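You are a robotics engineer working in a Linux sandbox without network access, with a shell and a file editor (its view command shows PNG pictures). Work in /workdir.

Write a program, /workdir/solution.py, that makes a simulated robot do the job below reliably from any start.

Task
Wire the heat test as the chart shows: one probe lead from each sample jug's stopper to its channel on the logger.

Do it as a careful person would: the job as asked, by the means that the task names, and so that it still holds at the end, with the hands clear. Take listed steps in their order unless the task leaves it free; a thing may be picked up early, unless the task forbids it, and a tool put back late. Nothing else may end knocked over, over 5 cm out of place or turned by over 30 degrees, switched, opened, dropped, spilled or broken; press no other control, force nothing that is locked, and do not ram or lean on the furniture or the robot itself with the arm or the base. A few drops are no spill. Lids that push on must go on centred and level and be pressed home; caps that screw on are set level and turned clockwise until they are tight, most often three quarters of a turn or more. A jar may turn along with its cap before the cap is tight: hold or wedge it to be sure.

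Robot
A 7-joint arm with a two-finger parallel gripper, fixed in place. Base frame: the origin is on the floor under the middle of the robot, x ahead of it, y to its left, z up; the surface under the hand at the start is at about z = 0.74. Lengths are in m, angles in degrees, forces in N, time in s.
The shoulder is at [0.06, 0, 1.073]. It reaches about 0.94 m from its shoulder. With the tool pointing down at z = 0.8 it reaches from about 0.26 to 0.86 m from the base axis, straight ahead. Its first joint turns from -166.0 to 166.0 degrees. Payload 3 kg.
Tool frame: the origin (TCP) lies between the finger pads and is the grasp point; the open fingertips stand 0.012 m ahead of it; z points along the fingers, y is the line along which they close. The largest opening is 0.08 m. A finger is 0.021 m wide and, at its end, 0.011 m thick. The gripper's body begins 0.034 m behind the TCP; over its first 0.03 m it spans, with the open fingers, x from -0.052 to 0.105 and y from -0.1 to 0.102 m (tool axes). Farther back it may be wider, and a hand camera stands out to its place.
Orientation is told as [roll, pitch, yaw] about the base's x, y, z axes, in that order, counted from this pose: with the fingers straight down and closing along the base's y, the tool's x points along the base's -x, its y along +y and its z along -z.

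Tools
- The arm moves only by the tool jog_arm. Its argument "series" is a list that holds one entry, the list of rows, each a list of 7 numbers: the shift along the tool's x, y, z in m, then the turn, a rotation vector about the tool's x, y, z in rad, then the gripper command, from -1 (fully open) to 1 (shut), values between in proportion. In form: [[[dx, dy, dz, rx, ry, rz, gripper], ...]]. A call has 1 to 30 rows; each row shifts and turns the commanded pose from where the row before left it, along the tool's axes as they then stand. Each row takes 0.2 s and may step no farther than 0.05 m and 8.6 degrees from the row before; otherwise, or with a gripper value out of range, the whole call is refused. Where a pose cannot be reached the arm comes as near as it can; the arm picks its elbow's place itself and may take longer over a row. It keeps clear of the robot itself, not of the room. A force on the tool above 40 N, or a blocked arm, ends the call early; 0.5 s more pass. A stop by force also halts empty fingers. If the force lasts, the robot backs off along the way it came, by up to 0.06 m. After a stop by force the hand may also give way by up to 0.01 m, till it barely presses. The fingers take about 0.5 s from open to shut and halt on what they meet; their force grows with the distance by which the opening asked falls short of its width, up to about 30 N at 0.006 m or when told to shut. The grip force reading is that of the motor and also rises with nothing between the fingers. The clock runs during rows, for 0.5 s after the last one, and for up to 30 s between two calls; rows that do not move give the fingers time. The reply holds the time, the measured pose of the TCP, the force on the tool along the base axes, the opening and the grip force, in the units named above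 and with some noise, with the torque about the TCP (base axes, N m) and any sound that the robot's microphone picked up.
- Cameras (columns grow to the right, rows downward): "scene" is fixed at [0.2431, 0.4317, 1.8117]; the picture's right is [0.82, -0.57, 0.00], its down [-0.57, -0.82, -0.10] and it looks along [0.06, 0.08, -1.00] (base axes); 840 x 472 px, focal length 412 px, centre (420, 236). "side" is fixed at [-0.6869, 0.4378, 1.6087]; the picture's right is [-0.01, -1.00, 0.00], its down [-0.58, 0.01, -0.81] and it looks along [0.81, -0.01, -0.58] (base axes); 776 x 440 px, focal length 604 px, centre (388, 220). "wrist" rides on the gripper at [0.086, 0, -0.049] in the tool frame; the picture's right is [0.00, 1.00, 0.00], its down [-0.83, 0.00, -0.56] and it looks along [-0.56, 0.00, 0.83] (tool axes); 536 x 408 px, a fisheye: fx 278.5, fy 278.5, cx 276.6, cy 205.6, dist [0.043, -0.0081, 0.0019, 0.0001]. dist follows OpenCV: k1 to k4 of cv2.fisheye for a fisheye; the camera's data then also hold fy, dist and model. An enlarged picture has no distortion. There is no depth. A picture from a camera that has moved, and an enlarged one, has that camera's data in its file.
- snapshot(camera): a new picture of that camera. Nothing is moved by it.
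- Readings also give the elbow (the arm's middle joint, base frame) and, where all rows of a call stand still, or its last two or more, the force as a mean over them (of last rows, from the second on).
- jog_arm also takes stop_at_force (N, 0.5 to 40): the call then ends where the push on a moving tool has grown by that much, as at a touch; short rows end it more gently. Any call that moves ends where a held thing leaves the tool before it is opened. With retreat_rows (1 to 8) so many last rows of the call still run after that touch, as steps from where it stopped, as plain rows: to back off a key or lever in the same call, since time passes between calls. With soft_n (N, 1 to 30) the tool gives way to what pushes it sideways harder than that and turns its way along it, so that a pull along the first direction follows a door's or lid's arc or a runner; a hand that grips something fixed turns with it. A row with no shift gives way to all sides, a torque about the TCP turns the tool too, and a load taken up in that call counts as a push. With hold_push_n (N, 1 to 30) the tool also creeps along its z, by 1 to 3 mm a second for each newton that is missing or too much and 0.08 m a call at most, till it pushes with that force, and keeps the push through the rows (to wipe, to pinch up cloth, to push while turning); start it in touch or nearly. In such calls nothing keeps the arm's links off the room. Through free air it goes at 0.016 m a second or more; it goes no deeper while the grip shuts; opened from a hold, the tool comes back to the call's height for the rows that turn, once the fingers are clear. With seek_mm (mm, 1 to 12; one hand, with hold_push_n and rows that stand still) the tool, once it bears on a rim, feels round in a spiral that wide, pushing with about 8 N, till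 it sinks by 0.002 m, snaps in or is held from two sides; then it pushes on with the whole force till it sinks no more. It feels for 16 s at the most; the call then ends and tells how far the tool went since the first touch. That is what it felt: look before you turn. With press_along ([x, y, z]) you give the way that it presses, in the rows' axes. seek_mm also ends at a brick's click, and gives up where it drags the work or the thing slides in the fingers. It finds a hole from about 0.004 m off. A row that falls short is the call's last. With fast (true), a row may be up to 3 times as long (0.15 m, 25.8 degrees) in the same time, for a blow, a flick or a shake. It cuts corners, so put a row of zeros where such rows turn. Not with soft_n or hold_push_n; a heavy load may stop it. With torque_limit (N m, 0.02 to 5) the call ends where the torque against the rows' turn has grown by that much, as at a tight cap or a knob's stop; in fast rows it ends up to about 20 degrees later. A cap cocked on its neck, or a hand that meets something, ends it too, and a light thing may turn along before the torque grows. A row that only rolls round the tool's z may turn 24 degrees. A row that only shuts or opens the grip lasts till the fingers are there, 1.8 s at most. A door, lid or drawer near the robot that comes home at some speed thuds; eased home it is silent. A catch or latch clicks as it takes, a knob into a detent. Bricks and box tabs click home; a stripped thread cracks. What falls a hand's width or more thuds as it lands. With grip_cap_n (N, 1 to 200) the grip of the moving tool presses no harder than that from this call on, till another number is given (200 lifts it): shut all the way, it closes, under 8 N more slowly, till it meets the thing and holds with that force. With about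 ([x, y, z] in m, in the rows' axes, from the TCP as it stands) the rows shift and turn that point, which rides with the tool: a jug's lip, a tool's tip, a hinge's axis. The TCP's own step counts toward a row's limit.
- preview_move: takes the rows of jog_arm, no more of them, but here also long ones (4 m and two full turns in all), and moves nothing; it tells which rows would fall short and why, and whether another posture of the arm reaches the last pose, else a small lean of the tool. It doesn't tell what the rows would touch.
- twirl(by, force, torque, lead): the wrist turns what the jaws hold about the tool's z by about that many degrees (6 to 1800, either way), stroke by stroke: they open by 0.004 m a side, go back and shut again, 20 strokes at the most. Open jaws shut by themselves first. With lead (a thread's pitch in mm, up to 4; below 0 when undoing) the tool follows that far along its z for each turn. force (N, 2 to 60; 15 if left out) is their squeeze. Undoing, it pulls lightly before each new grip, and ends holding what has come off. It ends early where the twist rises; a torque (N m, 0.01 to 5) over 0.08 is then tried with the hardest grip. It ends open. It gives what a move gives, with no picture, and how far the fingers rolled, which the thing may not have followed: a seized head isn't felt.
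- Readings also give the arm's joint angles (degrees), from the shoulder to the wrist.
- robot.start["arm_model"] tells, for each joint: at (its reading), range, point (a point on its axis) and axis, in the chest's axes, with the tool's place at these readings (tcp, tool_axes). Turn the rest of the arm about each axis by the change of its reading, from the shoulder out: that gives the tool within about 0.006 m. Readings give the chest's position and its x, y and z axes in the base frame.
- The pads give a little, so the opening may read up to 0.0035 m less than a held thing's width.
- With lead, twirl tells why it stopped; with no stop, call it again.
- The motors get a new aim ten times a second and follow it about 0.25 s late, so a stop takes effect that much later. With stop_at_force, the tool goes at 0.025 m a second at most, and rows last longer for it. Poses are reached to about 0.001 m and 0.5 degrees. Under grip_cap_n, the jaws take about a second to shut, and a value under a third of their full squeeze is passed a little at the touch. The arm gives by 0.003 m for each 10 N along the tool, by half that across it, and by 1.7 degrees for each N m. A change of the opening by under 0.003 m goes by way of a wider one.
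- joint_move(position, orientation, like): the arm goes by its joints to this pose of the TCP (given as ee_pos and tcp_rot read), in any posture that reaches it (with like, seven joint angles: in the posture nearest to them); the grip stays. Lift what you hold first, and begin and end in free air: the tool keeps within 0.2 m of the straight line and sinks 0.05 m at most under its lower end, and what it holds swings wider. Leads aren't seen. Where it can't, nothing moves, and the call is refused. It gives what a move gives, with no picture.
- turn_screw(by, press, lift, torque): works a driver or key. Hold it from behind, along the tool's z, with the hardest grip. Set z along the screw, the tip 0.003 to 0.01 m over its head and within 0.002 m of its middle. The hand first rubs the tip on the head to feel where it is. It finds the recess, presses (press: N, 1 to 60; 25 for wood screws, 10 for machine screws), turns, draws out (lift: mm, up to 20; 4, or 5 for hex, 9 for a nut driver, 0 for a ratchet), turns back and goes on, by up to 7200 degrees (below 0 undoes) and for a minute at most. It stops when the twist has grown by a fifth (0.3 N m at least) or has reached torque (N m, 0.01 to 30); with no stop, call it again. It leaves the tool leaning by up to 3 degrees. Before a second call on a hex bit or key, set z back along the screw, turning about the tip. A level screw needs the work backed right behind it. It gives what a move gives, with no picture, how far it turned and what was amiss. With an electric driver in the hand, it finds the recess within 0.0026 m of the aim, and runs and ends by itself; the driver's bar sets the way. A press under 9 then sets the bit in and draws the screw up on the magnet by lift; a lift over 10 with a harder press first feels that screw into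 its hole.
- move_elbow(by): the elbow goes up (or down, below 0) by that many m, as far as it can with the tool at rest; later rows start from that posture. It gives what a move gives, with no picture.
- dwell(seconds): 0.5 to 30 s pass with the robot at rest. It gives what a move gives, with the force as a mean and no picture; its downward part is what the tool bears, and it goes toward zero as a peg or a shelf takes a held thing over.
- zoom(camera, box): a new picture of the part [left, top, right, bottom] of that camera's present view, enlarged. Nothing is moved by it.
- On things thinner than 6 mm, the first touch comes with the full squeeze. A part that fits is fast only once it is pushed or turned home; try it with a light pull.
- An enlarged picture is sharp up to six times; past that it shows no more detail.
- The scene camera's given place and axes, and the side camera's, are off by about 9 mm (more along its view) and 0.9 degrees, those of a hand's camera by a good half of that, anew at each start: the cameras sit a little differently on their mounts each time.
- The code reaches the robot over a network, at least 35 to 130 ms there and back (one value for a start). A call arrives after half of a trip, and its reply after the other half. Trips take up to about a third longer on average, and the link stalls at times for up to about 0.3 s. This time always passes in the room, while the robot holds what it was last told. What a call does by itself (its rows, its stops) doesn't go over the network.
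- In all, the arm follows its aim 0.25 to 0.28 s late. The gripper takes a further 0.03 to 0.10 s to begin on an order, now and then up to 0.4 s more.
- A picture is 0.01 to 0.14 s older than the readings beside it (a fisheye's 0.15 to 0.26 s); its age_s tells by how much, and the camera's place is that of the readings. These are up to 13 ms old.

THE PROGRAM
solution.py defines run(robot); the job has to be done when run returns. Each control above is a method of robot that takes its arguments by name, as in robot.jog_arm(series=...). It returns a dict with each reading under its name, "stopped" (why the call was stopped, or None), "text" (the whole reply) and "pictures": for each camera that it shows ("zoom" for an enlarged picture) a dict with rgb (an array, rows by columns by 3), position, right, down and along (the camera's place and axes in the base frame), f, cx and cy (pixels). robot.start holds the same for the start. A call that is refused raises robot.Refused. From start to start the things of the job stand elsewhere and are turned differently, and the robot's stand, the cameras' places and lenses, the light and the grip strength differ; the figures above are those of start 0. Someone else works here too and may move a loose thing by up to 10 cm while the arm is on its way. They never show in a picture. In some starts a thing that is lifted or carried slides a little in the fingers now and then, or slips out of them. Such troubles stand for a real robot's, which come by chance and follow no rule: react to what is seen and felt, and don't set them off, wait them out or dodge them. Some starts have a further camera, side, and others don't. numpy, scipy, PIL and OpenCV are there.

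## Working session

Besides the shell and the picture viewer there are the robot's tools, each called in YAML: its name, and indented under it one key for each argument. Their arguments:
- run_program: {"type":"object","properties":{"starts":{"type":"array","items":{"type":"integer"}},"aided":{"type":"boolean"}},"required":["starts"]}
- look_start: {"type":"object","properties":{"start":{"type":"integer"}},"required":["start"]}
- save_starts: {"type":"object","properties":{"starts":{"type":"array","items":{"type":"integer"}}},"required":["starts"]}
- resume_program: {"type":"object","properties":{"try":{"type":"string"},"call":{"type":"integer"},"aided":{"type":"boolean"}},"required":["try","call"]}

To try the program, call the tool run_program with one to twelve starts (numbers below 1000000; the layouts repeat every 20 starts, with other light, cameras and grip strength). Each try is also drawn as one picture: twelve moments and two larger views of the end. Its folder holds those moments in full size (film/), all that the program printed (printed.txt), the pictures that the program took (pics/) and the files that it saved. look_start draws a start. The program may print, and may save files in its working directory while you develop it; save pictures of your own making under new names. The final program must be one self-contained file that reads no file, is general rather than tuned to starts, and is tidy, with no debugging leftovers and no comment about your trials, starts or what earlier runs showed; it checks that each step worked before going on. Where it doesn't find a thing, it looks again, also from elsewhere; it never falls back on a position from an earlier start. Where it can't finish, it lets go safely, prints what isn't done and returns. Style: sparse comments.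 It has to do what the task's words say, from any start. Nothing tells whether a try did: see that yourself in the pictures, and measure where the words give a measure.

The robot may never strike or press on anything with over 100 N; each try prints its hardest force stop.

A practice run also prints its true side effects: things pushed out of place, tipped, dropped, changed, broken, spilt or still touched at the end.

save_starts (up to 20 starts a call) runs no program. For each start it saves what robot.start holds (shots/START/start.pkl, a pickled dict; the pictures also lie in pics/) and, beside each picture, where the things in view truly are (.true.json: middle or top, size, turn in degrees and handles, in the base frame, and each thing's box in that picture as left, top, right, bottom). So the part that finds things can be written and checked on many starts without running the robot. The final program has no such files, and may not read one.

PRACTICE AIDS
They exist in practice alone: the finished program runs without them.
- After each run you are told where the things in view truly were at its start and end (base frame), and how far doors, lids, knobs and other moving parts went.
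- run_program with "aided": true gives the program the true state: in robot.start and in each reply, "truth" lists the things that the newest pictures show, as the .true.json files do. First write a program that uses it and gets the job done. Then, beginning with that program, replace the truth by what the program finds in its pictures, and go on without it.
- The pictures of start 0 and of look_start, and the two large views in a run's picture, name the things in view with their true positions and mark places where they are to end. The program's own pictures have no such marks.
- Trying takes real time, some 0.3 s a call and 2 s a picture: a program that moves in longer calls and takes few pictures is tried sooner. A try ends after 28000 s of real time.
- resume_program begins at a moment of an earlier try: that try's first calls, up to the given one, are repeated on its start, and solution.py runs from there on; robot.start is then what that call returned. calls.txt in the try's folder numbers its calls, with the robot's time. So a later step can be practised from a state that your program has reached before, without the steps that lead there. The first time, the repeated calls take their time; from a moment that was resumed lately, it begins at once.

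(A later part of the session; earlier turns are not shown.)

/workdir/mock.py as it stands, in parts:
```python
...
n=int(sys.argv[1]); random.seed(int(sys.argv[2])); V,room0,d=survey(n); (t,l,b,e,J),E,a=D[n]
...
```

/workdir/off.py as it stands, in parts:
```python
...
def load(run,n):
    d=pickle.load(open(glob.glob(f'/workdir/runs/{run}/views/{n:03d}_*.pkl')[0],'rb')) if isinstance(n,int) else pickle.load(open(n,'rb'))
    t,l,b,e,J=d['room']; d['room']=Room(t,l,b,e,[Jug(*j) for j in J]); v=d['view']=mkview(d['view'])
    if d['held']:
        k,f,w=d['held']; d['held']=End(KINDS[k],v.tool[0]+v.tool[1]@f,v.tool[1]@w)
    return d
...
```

```bash
cd /workdir; cat src/e_hold.py src/e_inhand.py; cat lg.sh sv.py; ls runs | tail -5
```

```text
# ---------------------------------------------------------------- choosing how to take hold

LEANS = (45, 40)
TOUCH_HEIGHT = 0.016
OVER_CABLES = 0.0052
SELF_SQUARING = np.radians(46)


@dataclass(frozen=True)
class Handle:
    """A part of a lead to close the fingers on, along from the front of an end's body."""
    along: float
    radius: float
    firm: bool = False
    cost: float = 0.0

    @property
    def thin(self):
        return self.radius < 0.003


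@dataclass
class Pinch:
    """A way to take hold. A firm one holds an end for insertion; the others only serve to shift it."""
    handle: Handle
    place: np.ndarray
    axes: np.ndarray
    opening: float
    raised: bool
    dirt: float
    cost: float

    @property
    def way(self):
        return unit(flat(self.axes[:, 0]))

    def like(self, other):
        return dist(self.place, other.place) < 0.006 and self.way @ other.way > 0.95


def hover_offset(room):
    return 0.06 * Z - 0.03 * room.back


def both_sides(middle, way, along, aside):
    """Points that fill a strip reaching to both sides of a line."""
    ahead, out = np.meshgrid(np.arange(-along, along + 1e-6, 0.0015), np.arange(-aside, aside + 1e-6, 0.0015))
    return middle + np.multiply.outer(ahead, way) + np.multiply.outer(out, np.cross(Z, way))


def pinches_on(handle, spot, line, length, litter, bench, hand):
    """The ways to close the fingers on a handle that lies along a line at a spot; length is what it has to each side."""
    room, (low, tall), found = hand.room, litter, []
    skews = np.radians(np.arange(-180, 180, 5))
    slants = np.arccos(np.abs(np.cos(skews)))
    halves = np.minimum(0.009 * np.tan(slants) + handle.radius / (np.cos(slants) + 1e-6), length)
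    usable = (np.abs(skews) if handle.firm else slants * handle.thin) < SELF_SQUARING
    skews, slants, halves = (values[usable & (halves < 0.037)] for values in (skews, slants, halves))
    ways = np.array([heading(bearing(line) + skew) for skew in skews])
    # An end that the fingers turn square also slides forward.
    places = flat(spot + np.outer(0.005 * slants * handle.firm, line)) + (room.table + TOUCH_HEIGHT) * Z
    for lean in LEANS:
        frames = np.array([hold(way, lean) for way in ways])
        gaps = np.min([hand.hand_gap(places + offset, frames, 0.04)[0] for offset in (0, 0.02 * Z, hover_offset(room))], 0)
        for i in np.flatnonzero(gaps > 0.005):
            place, way = places[i], ways[i]
            under_wrist = bench.at(tall, both_sides(place - 0.072 * way, way, 0.012, 0.018)).max() * (lean > 43)
            cost = handle.cost + slants[i] + max(0.015 - gaps[i], 0) / 0.015 + 2 * max(-way @ room.back, 0)
            cost += 0.02 * (LEANS[0] - lean) + 0.6 * under_wrist
            for spare in (0.003, 0.0055):
                half = halves[i] + spare
                cables = bench.at(low, both_sides(place, way, 0.006, half + 0.013)).max()
                ends = bench.at(tall, both_sides(place, way, 0.012, half + 0.015)).max()
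                raised = cables > 0.2 and slants[i] < 0.2 and not handle.firm and not handle.thin
                dirt = max(cables * (0.1 if raised else 1), ends)
                found.append(Pinch(handle, place + raised * OVER_CABLES * Z, frames[i], min(2 * half, 0.08), raised, dirt,
                                   cost + 8 * dirt - 60 * spare))
    return found


def pinches(end, bench, hand, failed):
    """The ways to pick an end up, the best first."""
    kind, litter, found = end.kind, bench.litter(end), []
    handles = [Handle(-kind.grip, kind.radius, firm=True)]
    handles += [Handle(shift - kind.body / 2, kind.radius, cost=2.5 + 40 * abs(shift)) for shift in (0, 0.007, -0.007)]
    if kind is PROBE:
        handles.append(Handle(0.55 * kind.pin, kind.pin_radius, cost=3.5))
    for handle in handles:
        if not found or found[0].cost > handle.cost - 0.3:
            length = max(kind.pin - handle.along, handle.along + kind.body + kind.boot)
            for pinch in pinches_on(handle, end.along(handle.along), end.way, length, litter, bench, hand):
                pinch.cost += 1.5 * sum(pinch.like(other) for other in failed)
                found.append(pinch)
            found.sort(key=lambda pinch: pinch.cost)
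    return found


def cable_pinches(end, bench, hand, failed, far):
    """The ways to take an end's cable, the best first: close to the end, or as far along as it is seen."""
    steps, found = 80 if far else 32, []
    points, litter = bench.cable(end, steps), bench.litter(end, steps)
    strength = ndimage.uniform_filter1d(bench.at(bench.light * bench.on_bench, points), 3, mode="nearest")
    seen = np.flatnonzero(np.r_[strength < 0.2, True])[0]
    for i in range(2, seen - 2, 2):
        handle = Handle(0.0, CABLE_RADIUS, cost=4 + 0.08 * (seen - i if far else i))
        found += pinches_on(handle, points[i], unit(points[i - 1] - points[i + 1]), 0.05, litter, bench, hand)
    for pinch in found:
        pinch.cost += 1.5 * sum(pinch.like(other) for other in failed)
    return sorted(found, key=lambda pinch: pinch.cost)


def drag_goal(pinch, spot, distance, bench, hand):
    """Where to drag a pinched lead so that what lies at a spot comes to a free part of the bench."""
    room = hand.room
    litter = blur(np.maximum.reduce([bench.light, bench.dark, bench.yellow]), 0.012 / bench.sheet.step)
    start_gap = hand.hand_gap(pinch.place, pinch.axes, 0.01)[0][0]
    best, best_cost = pinch.place, np.inf
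    for angle, share in itertools.product(np.radians(np.arange(0, 360, 15)), (0.6, 1.0)):
        shift = share * distance * heading(angle)
        path = pinch.place + np.outer([0.25, 0.5, 1], shift)
        right, back, _ = room.local(spot + shift)
        cost = 8 * bench.at(litter, (spot + shift)[None])[0] + abs(back - 0.6 * room.edge) / 0.04 + max(abs(right) - 0.25, 0) / 0.06
        cost += max(room.edge + 0.025 - room.local(path[-1])[1], 0) / 0.005
        if cost < best_cost and hand.hand_gap(path, pinch.axes, 0.01)[0].min() > min(start_gap, 0.012):
            best, best_cost = path[-1], cost
    return best


def clear_spots(held, tool, lying, bench, hand):
    """Places to lay a held end where it can then be taken firmly, the nearest first, each with the tool's pose."""
    kind, room, step = held.kind, hand.room, 0.002
    sheet = Sheet(room.at(0, (room.edge - 0.07) / 2, 0), room.right, -room.back, 0.7, -room.edge - 0.07, step)
    points = sheet.points()
    low, tall = (bench.at(layer, points) for layer in bench.litter(lying))
    low += 0.5 * bench.at(~bench.on_bench * 1.0, points)
    stencil = Sheet(np.zeros(3), room.right, -room.back, 0.18, 0.18, step).points()
    choices = []
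    for angle in np.radians(np.arange(-90, 91, 15)):
        way = heading(bearing(room.back) + angle)
        ahead, aside = stencil @ way, np.abs(stencil @ np.cross(Z, way))
        area = (aside < 0.011) & (ahead > -kind.body) & (ahead < kind.body / 2 + kind.pin + 0.004)
        area |= (aside < 0.034) & (np.abs(ahead) < 0.018)
        behind = (aside < 0.015) & (ahead < 0) & (ahead > -0.09)
        dirt = sum(cv2.filter2D(layer, -1, mask.astype(np.float32), borderType=cv2.BORDER_REPLICATE)
                   for layer, mask in ((low + tall, area), (0.05 * tall, behind)))[::4, ::4]
        places, spin = points[::4, ::4], np.arccos(np.clip(way @ held.way, -1, 1))
        brink = np.maximum(room.edge + 0.06 - room.local(places)[..., 1], 0)
        cost = np.sqrt(np.maximum(dirt, 0)) + np.linalg.norm(flat(places - held.middle), axis=-1) / 0.04 + spin + brink / 0.005
        choices += [(cost.flat[i], places.reshape(-1, 3)[i], way) for i in np.argsort(cost, axis=None)[:150]]
    for _, place, way in sorted(choices, key=lambda choice: choice[0]):
        spin = turn(Z, np.degrees(bearing(way) - bearing(held.way)))
        goal = flat(place) + spin @ (tool[0] - flat(held.middle)), spin @ tool[1]
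        regrip = [place + height * Z for height in (TOUCH_HEIGHT, 0.06)]
        eased = hold(unit(way + 0.25 * room.back), LEANS[0])
        if hand.hand_gap(*goal)[0][0] > 0.012 and hand.hand_gap(regrip, eased, 0.04)[0].min() > 0.02:
            yield End(kind, place + kind.radius * Z + way * kind.body / 2, way), goal


# ---------------------------------------------------------------- seeing an end in the fingers or in its hole

class Strip:
    """The picture along an end's supposed axis; distances count from the front of its body."""

    def __init__(self, view, end, step=0.0001):
        self.end, self.step = end, step
        self.sideways = unit(np.cross(end.front - view.place, end.way))
        self.upward = np.cross(self.sideways, end.way)
        self.foot, self.range = (view.place - end.front) @ np.column_stack([end.way, self.upward])
        sheet = Sheet(end.front, self.sideways, end.way, 0.02, 0.19, step)
        self.ahead, self.aside = ((np.arange(n) - n // 2) * step for n in sheet.shape)
        self.colours = blur(view.sample(sheet.points())[0], 1.8)

    def rise(self, layer, inner, outer):
        """How much a layer grows in a millimetre towards the tip, within a band on both sides of the axis."""
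        band = (np.abs(self.aside) >= inner) & (np.abs(self.aside) < outer)
        return ndimage.gaussian_filter1d(layer[:, band].mean(1), 1.5, order=1) * 0.001 / self.step

    def peak(self, profile, centre, slack):
        place, value = refined_peak(np.where(np.abs(self.ahead - centre) < slack, profile, -9)[None])
        return self.ahead[0] + place[0] * self.step, value

    def appears(self, ahead, up):
        return self.foot + (ahead - self.foot) * self.range / (self.range - up)

    def body_marks(self, slack):
        """Where the rear of the body or boot and the body's front appear, and how clear the fainter of them is."""
        kind = self.end.kind
        red, green, blue = np.moveaxis(np.log(self.colours + 14), -1, 0)
        if kind is PROBE:
            front, rear = self.rise(blue - red, 0, 0.0012), self.rise(red, 0, 0.0012)
            length = -self.appears(-kind.body, kind.radius)
        else:
            front, rear = self.rise(green, 0, 0.0044), self.rise(-red, 0, 0.0012)
            length = -self.appears(-kind.body - kind.boot, 0.0025)
        support = np.roll(ndimage.maximum_filter1d(rear, int(0.006 / self.step)), int(length / self.step))
        front, sharp = self.peak(front, self.peak(np.minimum(front, 1.5) + 0.7 * support, 0, slack)[0], 0.001)
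        rear, clear = self.peak(rear, front - length, 0.004)
        return rear, front, sharp, clear

    def plug_aside(self, front):
        """How far to the side a plug's body lies."""
        across = np.log(self.colours[(self.ahead < front - 0.0015) & (self.ahead > front - 0.005), :, 1] + 14).mean(0)
        slope, half = np.gradient(across), int(0.0058 / self.step)
        left, right = np.argmax(-slope[:len(slope) // 2 - half // 2]), np.argmax(slope[::-1][:len(slope) // 2 - half // 2])
        plausible = abs(len(slope) - left - right - 2 * half) * self.step < 0.0012
        return (left - right) / 2 * self.step if plausible else 0.0

    def tip_mark(self, front):
        """Where a probe's point appears before a light ground, along and across, and how clearly."""
        ahead, aside = np.mgrid[-25:26, -25:26] * self.step
        shape = blur((ahead < 0) & (np.abs(aside) < np.minimum(0.0005 - 0.45 * ahead, self.end.kind.pin_radius)), 1)
        slopes = np.gradient(np.log(grey(self.colours) + 14))
        steepness = np.hypot(*slopes) + 0.015
        score = sum(cv2.filter2D(slope / steepness, -1, -normal) for slope, normal in zip(slopes, np.gradient(shape)))
        near = (np.abs(self.ahead - front - self.end.kind.pin) < 0.007)[:, None] & (np.abs(self.aside) < 0.005)
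        (col, row), value = refined_peak(np.where(near, score, 0))
        return self.ahead[0] + row * self.step, self.aside[0] + col * self.step, value / np.hypot(*np.gradient(shape)).sum()


def held_end(view, guess, over_stopper=False):
    """How an end sits in the fingers, or None where it can't be made out.

    A probe's slant shows in how its point is foreshortened, where that stands against the stopper.
    """
    kind, strip = guess.kind, Strip(view, guess)
    rear, front, sharp, clear = strip.body_marks(0.016)
    tip, aside, plain = strip.tip_mark(front) if over_stopper else (0, 0, 0)
    print("   marks", kind.name, (np.array([rear, front, tip, aside]) * 1000).round(2), np.round([sharp, clear, plain], 2))
    if sharp < 0.3:
        return None
    if plain < 0.4:
        return End(kind, guess.along(front) + (strip.plug_aside(front) if kind is PLUG else 0) * strip.sideways, guess.way)
    parts, pivot = np.array([-kind.body, 0, kind.pin]), front - kind.grip

    def misses(x):
        ahead, up, pitch = x
        radii = np.array([kind.radius, kind.pin_radius if strip.foot + pitch * strip.range > ahead else kind.radius, 0])
        outline = strip.appears(ahead + parts * np.cos(pitch) - radii * np.sin(pitch), up + parts * np.sin(pitch) + radii)
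        return np.r_[(outline - [rear, front, tip]) * [clear > 0.8, 1, 1] / 0.0002, (up + (pivot - ahead) * pitch) / 0.0007, pitch / 0.15]

    fit = least_squares(misses, [front, 0, 0], x_scale=[0.001, 0.001, 0.03])
    ahead, up, pitch = fit.x
    print("   fit", (fit.x * [1000, 1000, 57.3]).round(1), round(fit.cost, 1), fit.fun.round(1))
    return End(kind, guess.along(ahead) + up * strip.upward + aside * strip.sideways,
               unit(guess.way + np.tan(pitch) * strip.upward))


def sight_socket(view, socket, room):
    """Where a socket appears from close above it, or None where it isn't there."""
    sheet = Sheet(socket, room.right, -Z, 0.04, 0.055, 0.00025)
    place, value = refined_peak(match(grey(view.sample(sheet.points())[0]), socket_picture(sheet.step)))
    return view.hit(view.project(sheet.point(*place)), socket[2]) if value > 0.6 else None


def seat_gap(view, home):
    """How far an end stands out from where it is when seated, or None where it isn't seen there."""
    kind, strip = home.kind, Strip(view, home, 0.0002)
    length = kind.body + kind.boot
    boots = strip.rise(-np.log(strip.colours[..., 0] + 14), 0, 0.0015)
    shade = strip.colours[:, np.abs(strip.aside) < 0.003].mean(1)
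    body = yellowness(shade) > 0.25 if kind is PROBE else (greenness(shade) < 0.05) & (grey(shade) < 0.6 * grey(shade).max())
    gaps = np.arange(-0.004, kind.pin, 0.0002)
    ends = np.interp(strip.appears(-gaps - length, 0.0025), strip.ahead, boots)
    filled = np.interp(strip.appears(-gaps[:, None] - np.linspace(0.2, 0.9, 9) * kind.body, kind.radius), strip.ahead, body).mean(1)
    best = np.argmax(ends * (filled > 0.7))
    print("   seat", kind.name, round(gaps[best] * 1000, 1), round(ends[best], 2), round(filled[best], 2))
    return gaps[best] if ends[best] > 0.25 and filled[best] > 0.7 else None
tr '\n' '~' < runs/$1/log.txt | sed -E 's/~    \[([0-9]+) [a-z_]+\]/ [\1]/g; s/~   /; /g; s/ +/ /g; s/\[ /[/g; s/ 0\. 0\. \]/]/g; s/ 0\. \]/]/g; s/; heard snap//g; s/ dirt 0.0 / /g; s/ lean 45//g; s/marks (plug|probe) /m/g; s/; ease \[[^]]*\]; push 1/; push 1/g; s/(peck [-0-9]+ [-0-9]+ [A-Z])[a-z]+ ([-0-9.]+) \[[^]]*\]/\1 \2/g; s/\] \[[0-9]\.[0-9]+ +[0-9]\.[0-9]+ *\]/]/g' | tr '~' '\n'
import sys,glob,cv2,numpy as np
cols,size=int(sys.argv[1]),int(sys.argv[2]); ims=[]
for a in sys.argv[3:]:
    if '_start' in a: run=a; continue
    im=cv2.imread(glob.glob(f'/workdir/runs/{run}/views/{int(a):03d}_*.jpg')[0])
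    im=cv2.resize(im,(size,int(size*im.shape[0]/im.shape[1])),interpolation=cv2.INTER_AREA if size<im.shape[1] else cv2.INTER_CUBIC)
    cv2.putText(im,run.split('start')[1]+':'+a,(3,16),0,.55,(0,255,255),2); ims.append(im)
h=max(i.shape[0] for i in ims); o=np.zeros((h*((len(ims)+cols-1)//cols),size*cols,3),np.uint8)
for k,i in enumerate(ims): o[k//cols*h:k//cols*h+i.shape[0],k%cols*size:k%cols*size+size]=i
cv2.imwrite('/workdir/v/a.png',o)
019_start1
019_start3
019_start5
019_start7
019_start9
```

```bash
cd /workdir; sh lg.sh 019_start9 | grep -n -B2 -A2 "STOP" | cut -c1-900; ls runs/019_start9; python sv.py 3 500 019_start9 32 33 34; grep -n -i -B6 -A4 "40 N\|force" runs/019_start9/calls.txt | grep -v "stop_at" | head -20
```

```text
4-# 184.1 plug 1 [-0.129 -0.072] -27 0.71 cost -0.3 [22]; refit 0.74 [-0.4 -1.7]; skew 2; pinch firm open 0.023; down [-0.2 0.4 1.3]; closed 0.0102 [0. 0.5 1.4] [23]; m[-36.93 -0.09] [24]; m[-36.77 -0.05]; socket [0.6 -0.2]; peck 0 0 F 5.6; push 1 13.8 [-0.2, -0.3, -0.6] [25] [26]
5-# 249.2 plug 2 [-0.045 -0.164] -114 0.76 cost 0.1 [27]; refit 0.64 [-0.2 0.2]; skew 25; pinch firm open 0.033; down [0.1 0.7 1.2]; closed 0.0106 [0.3 0.9 2.3] [28]; m[-36.63 0.14] [29]; m[-36.82 -0.11]; socket [0.5 0.1]; peck 0 0 F 5.9; push 1 13.7 [0.0, -1.7, 0.1] [30] [31]; moved probe 1 [-0.118 -0.12 ] [-0.118 -0.101] 0.73
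6:# 317.3 plug 3 [0.105 -0.117] 77 0.77 cost 3.1 [32]; refit 0.71 [-0.3]; skew 119; pinch (-14, 0.006) open 0.066 lean 40; down [-0.2 0.5 1.1]; closed 0.0103 [-0.4 0.2 2. ]; laid at [0.05 -0.199] 90; STOP stopped in row 1: the force on the tool passed its limit at 40 N (the readings are from af [-1.7, 0.4, 4.8] [33] [34]; moved plug 3 [0.05 -0.199] [0.063 -0.198] 0.77
7-# 364.8 plug 3 [0.063 -0.198] 92 0.77 cost -0.0 [35]; refit 0.79 [0.8 -0.1]; skew 0; pinch firm open 0.023; down [-0.1 0.5 3.1]; closed 0.0109 [-0.2 0.5 3.1] [36]; m[-37.05 -0.27] [37]; m[-35.94 0.15]; socket [0.6]; peck 0 0 F 5.8; ease [0.5 -0. -2.6]; ease [-1.3 -0. 1.9]; push 1 13.5 [0.6, -1.1, 0.7] [38] [39]
8-# 437.2 probe 2 [-0.065 -0.212] -98 0.79 cost -0.2 [40]; refit 0.87 [0.1 -0.3]; skew 10; pinch firm open 0.027; down [0.1 -0.3 1.3]; closed 0.011 [0.1 -0.3 1.4] [41]; m[-33.88 -0.05] [42] [43]; m[-32.86 -1.1 48.04 -0.77] [1.27 1.77 0.79]; fit [-0.2 1.4 11.4] 14.7 [-2.7 1.8 0.6 -4.1 1.3]; peck 0 0 T -0.7; peck 1 0 T -0.8; peck -1 0 F 6.4; push 1 44.3 [0.7, -2.8, 20.2] [44] [45]
calls.txt
film
film.png
log.txt
pics
printed.txt
solution.py
views
```

View /workdir/start0/pics/000_side.png

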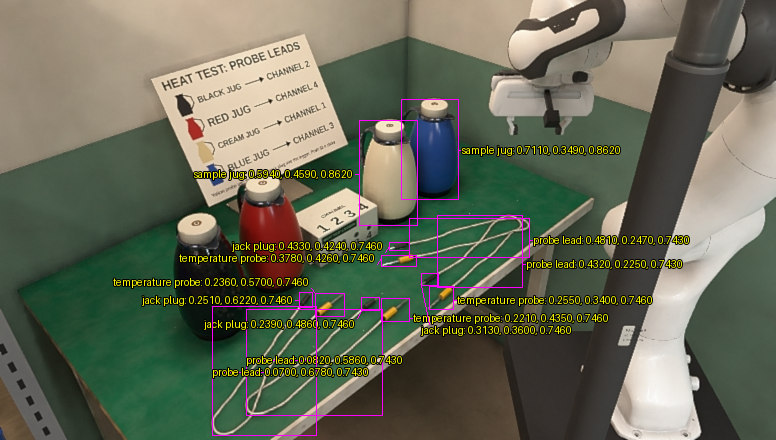

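```bash
cd /workdir; head -3 runs/019_start9/calls.txt | cut -c1-300; awk '{ for(i=1;i<=NF;i++) if ($i ~ /^3[2-5][0-9]\.[0-9]/) {print; break} }' runs/019_start9/calls.txt | cut -c1-260 | head -40
```

```text
1 1.0 s jog_arm
2 2.9 s joint_move
3 4.6 s joint_move
236 320.6 s joint_move
237 322.6 s joint_move
238 323.7 s dwell
239 323.7 s zoom
240 325.8 s jog_arm
241 328.4 s jog_arm
242 329.1 s jog_arm
243 330.2 s dwell
244 331.0 s jog_arm
245 332.0 s dwell
246 332.8 s jog_arm
247 333.9 s dwell
248 334.6 s jog_arm
249 335.7 s dwell
250 337.5 s jog_arm
251 339.6 s jog_arm
252 340.3 s jog_arm
253 344.9 s jog_arm
254 345.9 s jog_arm
255 346.7 s jog_arm
256 349.0 s joint_move
257 350.2 s joint_move
258 351.6 s jog_arm
259 352.8 s jog_arm
260 353.8 s jog_arm
261 356.4 s jog_arm
262 357.6 s jog_arm
263 359.2 s joint_move
```

View /workdir/v/a.png

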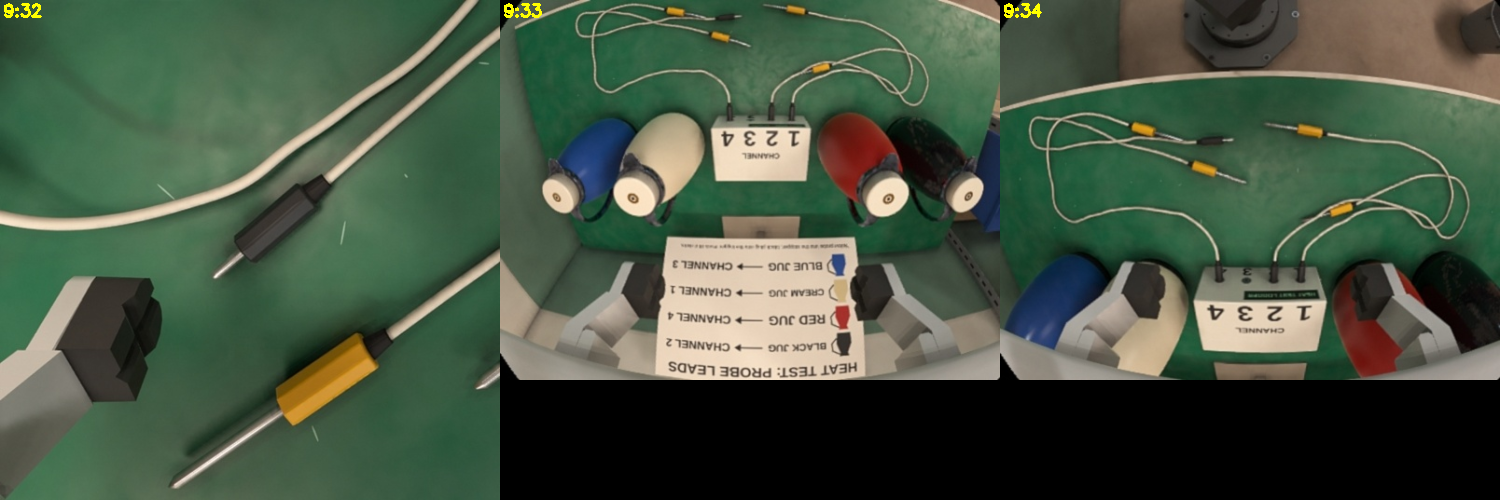

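```bash
cd /workdir; ls shots | head -30 | tr '\n' ' '; python - <<'E'
import json,glob
for f in sorted(glob.glob('shots/0/pics/*.true.json')):
    d=json.load(open(f)); 
    t=d if isinstance(d,list) else d.get('things',d)
    print(f,[ (x.get('name') or x.get('what')) for x in t])
print(t[0])
E
sh lg.sh 019_start0 | cut -c1-1100 | tail -16
```

```text
0 1 10 11 12 13 14 15 16 17 18 19 2 3 4 5 6 7 8 9 shots/0/pics/000_scene.true.json ['probe lead', 'temperature probe', 'jack plug', 'probe lead', 'temperature probe', 'jack plug', 'probe lead', 'temperature probe', 'jack plug', 'probe lead', 'temperature probe', 'jack plug', 'sample jug', 'sample jug']
shots/0/pics/000_side.true.json ['probe lead', 'temperature probe', 'jack plug', 'probe lead', 'temperature probe', 'jack plug', 'probe lead', 'temperature probe', 'jack plug', 'probe lead', 'temperature probe', 'jack plug', 'sample jug', 'sample jug']
shots/0/pics/000_wrist.true.json ['probe lead', 'temperature probe', 'jack plug', 'probe lead', 'temperature probe', 'jack plug', 'probe lead', 'temperature probe', 'jack plug', 'probe lead', 'temperature probe', 'jack plug', 'sample jug', 'sample jug']
{'name': 'probe lead', 'centre': [0.082, 0.586, 0.743], 'corners': [[0.19, 0.461, 0.746], [0.222, 0.502, 0.746], [-0.008, 0.696, 0.743], [-0.035, 0.674, 0.746]], 'top_z': 0.746, 'box': [497, -76, 567, 6]}
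 [0 find_logger] [1] [2] [3] [4] [5] [6] [7] [8]; calibrated 8 0.15 [-2.8717 -2.2861 4.5973 -2.3904 -1.6261 7.5528] [9] [10] [11] [12] [13]
# 57.9 plug 4 [0.09 -0.075] 67 0.76 cost 0.4 [14]; refit 0.74 [-1.3 0.7]; skew 39; pinch firm open 0.042; down [-0.6 0.7 0.7]; closed 0.0107 [0. 0.5 1.6] [15]; m[-38.28 -1.67] [16]; m[-36.68 -0.69]; socket [-0.4 -0. ]; peck 0 0 F 6.1; ease [-2. 0. -0.7]; push 1 15.5 [-1.3, 0.4, -0.3] [17] [18]
# 126.6 plug 1 [-0.185 -0.063] -67 0.75 cost 0.9 [19]; refit 0.76 [-0.8 -0.7]; skew 33; pinch firm open 0.038; down [0.4 -0.1 1. ]; closed 0.0106 [0.2 0.2 1.8] [20]; m[-37.71 -1.11] [21]; m[-36.03 0.51]; socket [-0.3 -0.1]; peck 0 0 F 4.4; push 1 14.2 [1.6, -1.2, -0.8] [22] [23]
# 191.8 plug 2 [-0.098 -0.168] -86 0.75 cost -0.3 [24]; refit 0.77 [-0.6 0.5]; skew 0; pinch firm open 0.023; down [-1.1 -0.1 0.9]; closed 0.0102 [-1.1 -0.1 0.9] [25]; m[-35.68 1.17] [26]; m[-36.2 0.49]; socket [-0.7 -0. ]; peck 0 0 F 6.3; push 1 14.3 [-1.5, -1.4, -0.4] [27] [28]; moved probe 1 [-0.169 -0.116] [-0.157 -0.117] 0.62
# 257.6 plug 3 [0.05 -0.203] 88 0.76 cost -0.3 [29]; refit 0.78 [-0.4 -0. ]; skew 0; pinch firm open 0.023; down [0.1 0.1 0.8]; closed 0.0103 [0.1 0.1 0.7] [30]; m[-36.78 0.53] [31]; m[-37.54 -1.01]; socket [-0.4]; peck 0 0 F 6.1; push 1 13.9 [-0.3, -1.1, -1.6] [32] [33]
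# 330.6 probe 2 [-0.09 -0.218] -84 0.79 cost -0.3 [34]; refit 0.86 [-0.1 -0.3]; skew 1; pinch firm open 0.024; down [-0.7 1.5 0.7]; closed 0.0121 [-0.5 1. 0.7] [35]; m[-33.27 0.65] [36] [37]; m[-33.02 0.23 47.86 -0.01] [1.5 1.9 0.8]; fit [0.9 1. 6.3] 3.4 [-1.3 1. 0.2 -1.9 0.7]; peck 0 0 F 7.4; push 1 43.7 [1.9, 0.7, 20.6] [38] [39]; moved probe 1 [-0.157 -0.117] [-0.166 -0.067] 0.61
# 395.2 probe 3 [0.04 -0.257] 88 0.8 cost -0.3 [40]; refit 0.86 [-0.3]; skew 0; pinch firm open 0.024; down [-0.6 -1. 0.8]; closed 0.0119 [-0.6 -1. 0.8] [41]; m[-32.9 1.21] [42] [43]; m[-34.71 -0.84 44.94 1.04] [1.74 2.28 0.8 ]; fit [-0.5 -0.2 1.8] 1.4 [-0.8 0.8 0.1 -1.2 0.2]; peck 0 0 F 6.6; push 1 44.8 [-3.5, -2.6, 19.1] [44] [45]; moved probe 4 [0.062 -0.119] [0.064 -0.101] 0.74
# 457.6 probe 4 [0.064 -0.101] 94 0.74 cost 0.7 [46]; refit 0.87 [-0.7 -0.5]; skew 27; pinch firm open 0.029 dirt 0.12; down [0.1 1. 13.4]
!! the hand can't get down to the bench; recover 0.0286 [0.066 -0.101 0.029] [47] [48]
# 492.2 probe 4 [0.064 -0.111] 121 0.75 cost 2.5 [49]; refit 0.88 [-2.9 0.7]; skew 155; pinch (-16, 0.0065) open 0.034; down [-0.7 -0.8 1. ]; closed 0.0113 [-0.5 -0.4 1.4]; laid at [0.058 -0.159] 90 [50] [51]
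# 539.3 probe 1 [-0.166 -0.067] -9 0.61 cost 3.3 [52]; refit 0.8 [-1.5 -1.4]; skew 9; pinch firm open 0.027 dirt 0.01; down [-0.2 1.1 0.4]; closed 0.0116 [0.1 0.5 1.7] [53]; m[-36.41 -1.65] [54] [55]; m[-23.91 7.15 53.78 0.9 ] [0.07 1.5 0.52]
!! the end sits badly in the fingers; recover 0.0115 [0.175 0.034 0.316] [56] [57]; moved probe 1 [-0.166 -0.069] [-0.174 -0.051] 0.63
# 611.2 probe 1 [-0.174 -0.051] 24 0.63 cost 5.0; pinch (0, 0.00225) open 0.01 dirt 0.01; down [0.5 0.1 0.8]; closed 0.0019 [0.2 0.2 0.7] [58] [59]; moved probe 1 [-0.174 -0.051] [-0.154 -0.06 ] 0.66
# 662.7 probe 1 [-0.154 -0.06 ] -21 0.66 cost 0.1 [60]; refit 0.87 [-1.7]; skew 13; pinch firm open 0.029; down [0.8 0.3 1. ]; closed 0.0118 [0.8 0.5 1.4] [61]; m[-36.55 -2.63] [62] [63]; m[-32.97 0.81 46.06 0.42] [1.69 2.42 0.85]; fit [1.2 -0.9 0.8] 2.6 [-1.2 1.1 0.1 -1.6 0.1]; peck 0 0 F 6.9; push 1 46.2 [-1.7, -1.1, 19.0] [64] [65]
# 735.4 probe 4 [0.057 -0.155] 125 0.79 cost 0.3 [66]; refit 0.85 [-0.4 0.1]; skew 35; pinch firm open 0.039; down [0.1 0.2 0.7]; closed 0.0119 [-0.2 0. 1.1] [67]; m[-34.67 -0.43] [68] [69]; m[-33.38 -0.38 47.14 0.53] [1.47 2.12 0.84]; fit [0.3 0.7 6.5] 5.3 [-1.6 1.2 0.3 -2.4 0.8]; peck 0 0 F 6.5; push 1 44.4 [0.0, -0.9, 19.9] [70]; seat plug -0.4 0.43 1.0 [71]; seat plug 0.2 1.05 1.0 [72]; seat plug 0.2 1.05 1.0 [73]; seat plug 0.2 1.08 1.0 [74]; seat probe 0.6 0.97 1.0 [75]; seat probe 0.2 0.9 1.0 [76]; seat probe 0.6 0.89 1.0 [77]; seat probe 0.6 0.93 1.0 [78]
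undone []; wall 1173 cpu 58
```

```bash
cd /workdir; cat t6.py off.py; for s in 0 1 3 5 7 9; do sh lg.sh 019_start$s | grep -o "m\[[-0-9. ]*\] \[[0-9. ]*\]; fit.*push 1 [0-9.]*" | sed -E 's/; ease[^;]*//g' | cut -c1-200; done
```

```text
from off import *
import sys
for run in sys.argv[1:]:
  for f in files(run,'inspect'):
    d=load(run,f); v,e=d['view'],d['held']
    print(run[9:],f.split('/')[-1][:3],end=''); t=time.time()
    r=held_end(v,e,e.way[2]<-.7)
    if r is None: print('none')
import glob,pickle,json,time
for f in sorted(glob.glob('/workdir/src/[a-y]_*.py')): exec(compile(open(f).read(),f,'exec'))
np.set_printoptions(precision=4,suppress=True,linewidth=170)
def wr(f,im):
    im=np.clip(im,0,255).astype(np.uint8); cv2.imwrite(f,im[...,::-1] if im.ndim==3 else im)
def mkview(d,mount=None):
    v=View.__new__(View); v.__dict__.update(d); v.rgb=v.rgb.astype(np.float32)
    if mount is not None: v.remount(mount)
    return v
def survey(s):
    d=pickle.load(open(f'/workdir/runs/{"012" if s<10 else "013"}_start{s}/survey.pkl','rb'))
    t,l,b,j=d['room']; room=Room(t,l,b,[Jug(h) for h in j])
    return {k:mkview(v,d['mount']) for k,v in d['views'].items()},room,d
def truth(s):
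    T={}
    for f in glob.glob(f'/workdir/shots/{s}/pics/*.true.json'):
        for t in json.load(open(f))['things']: T[(t['name'],tuple(t['centre']))]=t
    return list(T.values())
def grid(ims,cols):
    h=max(i.shape[0] for i in ims); w=max(i.shape[1] for i in ims)
    o=np.zeros((h*((len(ims)+cols-1)//cols),w*cols,3),np.float32)
    for k,i in enumerate(ims):
        if i.ndim==2: i=np.dstack([i]*3)
        o[(k//cols)*h:(k//cols)*h+i.shape[0],(k%cols)*w:(k%cols)*w+i.shape[1]]=i
    return o
KINDS={'plug':PLUG,'probe':PROBE}
def load(run,n):
    d=pickle.load(open(glob.glob(f'/workdir/runs/{run}/views/{n:03d}_*.pkl')[0],'rb')) if isinstance(n,int) else pickle.load(open(n,'rb'))
    t,l,b,e,J=d['room']; d['room']=Room(t,l,b,e,[Jug(*j) for j in J]); v=d['view']=mkview(d['view'])
    if d['held']:
        k,f,w=d['held']; d['held']=End(KINDS[k],v.tool[0]+v.tool[1]@f,v.tool[1]@w)
    return d
def files(run,tag): return sorted(glob.glob(f'/workdir/runs/{run}/views/*_{tag}.pkl'))
m[-33.02 0.23 47.86 -0.01] [1.5 1.9 0.8]; fit [0.9 1. 6.3] 3.4 [-1.3 1. 0.2 -1.9 0.7]; peck 0 0 F 7.4; push 1 43.7
m[-34.71 -0.84 44.94 1.04] [1.74 2.28 0.8 ]; fit [-0.5 -0.2 1.8] 1.4 [-0.8 0.8 0.1 -1.2 0.2]; peck 0 0 F 6.6; push 1 44.8
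m[-32.97 0.81 46.06 0.42] [1.69 2.42 0.85]; fit [1.2 -0.9 0.8] 2.6 [-1.2 1.1 0.1 -1.6 0.1]; peck 0 0 F 6.9; push 1 46.2
m[-33.38 -0.38 47.14 0.53] [1.47 2.12 0.84]; fit [0.3 0.7 6.5] 5.3 [-1.6 1.2 0.3 -2.4 0.8]; peck 0 0 F 6.5; push 1 44.4
m[-33.63 0.09 45.62 -1.57] [1.87 2.31 0.82]; fit [0.4 -0.1 1.2] 0.8 [-0.7 0.7 0. -0.8 0.1]; peck 0 0 F 7.5; push 1 44.3
m[-33.25 0.6 46.54 -0.06] [1.86 2.03 0.82]; fit [0.9 0.4 2. ] 0.3 [-0.4 0.4 0. -0.5 0.2]; peck 0 0 F 7.2; push 1 44.3
m[-33.94 -0.22 45.5 -0.91] [1.92 1.98 0.85]; fit [0.1 -0. 1.6] 0.9 [-0.7 0.7 0. -0.9 0.2]; peck 0 0 F 6.3; push 1 44.5
m[-34.53 -0.58 49.07 0.11] [1.64 2.21 0.84]; fit [-0.1 4. 9.7] 1.0 [0.4 -0.2 -0.1 0.7 1.1]; peck 0 0 T -1.0; peck 1 0 T -1.2; peck -1 0 F 7.0; push 1 43.2
m[-34.23 -0.06 45.92 -0.97] [1.92 2.15 0.74]; fit [0.2 0.5 1.9] 0.1 [-0.2 0.2 0. -0.2 0.2]; peck 0 0 F 7.3; push 1 44.2
m[-34.18 -0.17 45.67 0.15] [1.86 2.18 0.83]; fit [0.1 0.2 1.7] 0.3 [-0.4 0.4 0. -0.5 0.2]; peck 0 0 F 6.4; push 1 44.2
m[-34.05 -0.07 45.84 0.58] [1.75 2.09 0.84]; fit [0.2 0.3 1.9] 0.4 [-0.5 0.4 0. -0.6 0.2]; peck 0 0 F 7.3; push 1 44.1
m[-33.07 0.64 48. -0.15] [1.67 2.09 0.84]; fit [1.1 1.3 5.2] 0.8 [-0.6 0.5 0.1 -0.8 0.6]; peck 0 0 T 1.0; peck 1 0 T -0.2; peck -1 0 F 6.6; push 1 43.8
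m[-34.35 -0.86 45.53 0.34] [1.87 2.36 0.83]; fit [-0.5 0.5 3.1] 1.2 [-0.8 0.8 0. -1. 0.4]; peck 0 0 T 0.7; peck 1 0 T -0.5; peck -1 0 F 5.9; push 1 45.0
m[-34.46 -0.81 44.74 1.32] [1.74 2.26 0.82]; fit [-0.6 -0. 1.2] 0.7 [-0.6 0.6 -0. -0.7 0.1]; peck 0 0 F 5.6; push 1 44.2
m[-33.48 0.23 45.74 0.26] [1.76 2.21 0.83]; fit [0.4 0.1 1.1] 0.3 [-0.4 0.4 -0. -0.4 0.1]; peck 0 0 F 7.0; push 1 44.0
m[-31.31 0.43 48.43 0.01] [1.39 1.07 0.78]; fit [1.3 0.2 8.2] 17.9 [-3.3 2.7 0.4 -4.1 0.9]; peck 0 0 T -0.4; peck 1 0 T -0.5; peck -1 0 F 8.1; push 1 44.1
m[-32.52 0.72 47.48 -0.11] [1.8 2.08 0.82]; fit [1.1 0.7 4.1] 1.9 [-1.1 1. 0. -1.2 0.5]; peck 0 0 F 7.5; push 1 44.8
m[-33.83 -0.08 45.6 -0.22] [1.75 2.43 0.82]; fit [0. 0.3 1.5] 0.1 [-0.3 0.3 -0. -0.3 0.2]; peck 0 0 F 6.8; push 1 44.7
m[-33.79 -0.47 45.73 2.02] [1.75 1.87 0.84]; fit [-0.2 0.3 2.8] 1.5 [-1. 1. 0. -1. 0.3]; peck 0 0 F 6.2; push 1 44.3
m[-34.12 -0.43 45.67 0.5 ] [1.8 2.28 0.84]; fit [-0.2 0.6 2.4] 0.2 [-0.4 0.4 -0. -0.4 0.3]; peck 0 0 F 6.8; push 1 44.3
m[-32.86 -1.1 48.04 -0.77] [1.27 1.77 0.79]; fit [-0.2 1.4 11.4] 14.7 [-2.7 1.8 0.6 -4.1 1.3]; peck 0 0 T -0.7; peck 1 0 T -0.8; peck -1 0 F 6.4; push 1 44.3
m[-33.4 -0.08 46.46 0.42] [1.79 2.04 0.8 ]; fit [0.3 0.3 3.5] 2.5 [-1.2 1.1 0. -1.4 0.4]; peck 0 0 T 0.8; peck 1 0 T -0.5; peck -1 0 F 7.7; push 1 44.2
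m[-33.85 -0.45 46.6 0.53] [1.77 2. 0.83]; fit [0. 0.8 4.6] 2.0 [-1. 1. 0.1 -1.3 0.5]; peck 0 0 F 7.1; push 1 44.0
m[-33.4 -0.86 47.97 0.1 ] [1.36 1.99 0.82]; fit [-0.1 1.7 9.5] 6.6 [-1.8 1.3 0.3 -2.6 1.1]; peck 0 0 T -0.8; peck 1 0 T -1.1; peck -1 0 F 7.7; push 1 44.1
```

```bash
cd /workdir; python - <<'E'
import json,glob,collections
c=collections.Counter(); n=collections.Counter()
for f in sorted(glob.glob('shots/*/pics/*.true.json')):
    d=json.load(open(f)); t=d['things']; n[len(t)]+=1
    for x in t: c[x['name']]+=1
print(c,n, d.keys())
print({k:v for k,v in d.items() if k!='things'})
E
cat mock.py | head -70
```

```text
Counter({'probe lead': 240, 'temperature probe': 240, 'jack plug': 240, 'sample jug': 108}) Counter({14: 33, 12: 12, 15: 9, 13: 3, 16: 3}) dict_keys(['time_s', 'things'])
{'time_s': 0.0}
# kinematic stand-in: only to shake Python errors out of the rarely used paths
import sys,random,builtins,traceback,collections
from off import *
import off
G=off.__dict__; D=pickle.load(open('ends.pkl','rb'))
class Fake:
    class Refused(Exception): pass
    def __init__(s,n):
        s.start=pickle.load(open(f'shots/{n}/start.pkl','rb')); s.arm=Arm(s.start); s.q=np.radians(s.start['joint angles'])
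        s.p=np.array(s.start['ee_pos']); s.R=Rotation.from_euler('xyz',s.start['tcp_rot'],degrees=True).as_matrix()@FINGERS_DOWN; s.w=.08; s.t=0
    def r(s,stop=None,heard=None):
        s.t+=1; s.q=s.arm.solve(s.p,s.R,s.q)[0][0]
        return {'time':s.t,'ee_pos':s.p.tolist(),'tcp_rot':Rotation.from_matrix(s.R@FINGERS_DOWN).as_euler('xyz',degrees=True).tolist(),'ft_force':list(np.random.normal(0,1.5,3)),'moment':[0,0,0],'grip_width':s.w,'joint angles':np.degrees(s.q).tolist(),'stopped':stop,'heard':heard,'pictures':{}}
    def jog_arm(s,series,**o):
        assert 1<=len(series[0])<=30; json.dumps([series,o]); stop=None
        for row in series[0]:
            assert np.linalg.norm(row[:3])<=.05 and np.linalg.norm(row[3:6])<=.15 and -1<=row[6]<=1,row
            s.p=s.p+s.R@row[:3]; s.R=s.R@Rotation.from_rotvec(row[3:6]).as_matrix(); w=(1-row[6])*.04
            if w>0: s.w=w
            elif s.w>.013 and s.w!=.028: s.w=random.choice([.0107]*12+[0,.028,.0035])
            if 'stop_at_force' in o and (random.random()<.02 or s.p[2]<.7555): stop='asked'; break
        return s.r(stop,'snap' if o.get('stop_at_force',0)>15 and random.random()<.35 else None)
    def joint_move(s,position,orientation,like):
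        s.p=np.array(position); s.R=Rotation.from_euler('xyz',orientation,degrees=True).as_matrix()@FINGERS_DOWN; s.q=np.radians(like)
        if s.w<.013 and random.random()<.02: s.w=0; return s.r('left the tool')
        return s.r()
    def dwell(s,seconds): return s.r()
n=int(sys.argv[1]); random.seed(int(sys.argv[2])); V,room0,d=survey(n); (t,l,b,e,J),E,a=D[n]
def fake_survey(self):
    r=self.room; r.table,r.logger,r.back=t,l,b; r.jugs=[Jug(h,np.ones(3),i) for i,h in enumerate(J)]; self.find_leads()
Survey.survey=fake_survey
Hand.picture=lambda self,*a:V['top0']
G['locate_stoppers']=lambda v,around,room,w,*a:[h for h in J if w>.5 or dist(h,around)<.03 and random.random()<.9]
G['held_end']=lambda v,g,*a:g if random.random()<.95 else None
G['sight_socket']=lambda v,s,r:s if random.random()<.9 else None
_sg=G['seat_gap']; G['seat_gap']=lambda v,h:(_sg(v,h),random.choice([0,0,0,.006,None]))[1]
_ends=Bench.ends; cache={}
def ends(self,k):
    if k not in cache: cache[k]=_ends(self,k)
    return [End(k,x.front,x.way,x.score) for x in cache[k]][:3 if lose[0] else 9]
Bench.ends=ends; lose=[0]
_tr=Survey.track
def track(self): lose[0]=random.random()<.15; r=_tr(self); return [] if random.random()<.15 else r
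Survey.track=track
_p=G['pinches']; G['pinches']=lambda *a:[] if random.random()<.12 else _p(*a)
said=collections.Counter(); G['print']=lambda *a,**k:said.update([' '.join(str(x) for x in a[:2] if isinstance(x,(str,Exception))).strip()[:50]])
t0=time.time(); run(Fake(n)); builtins.print(dict(said),round(time.time()-t0))
```

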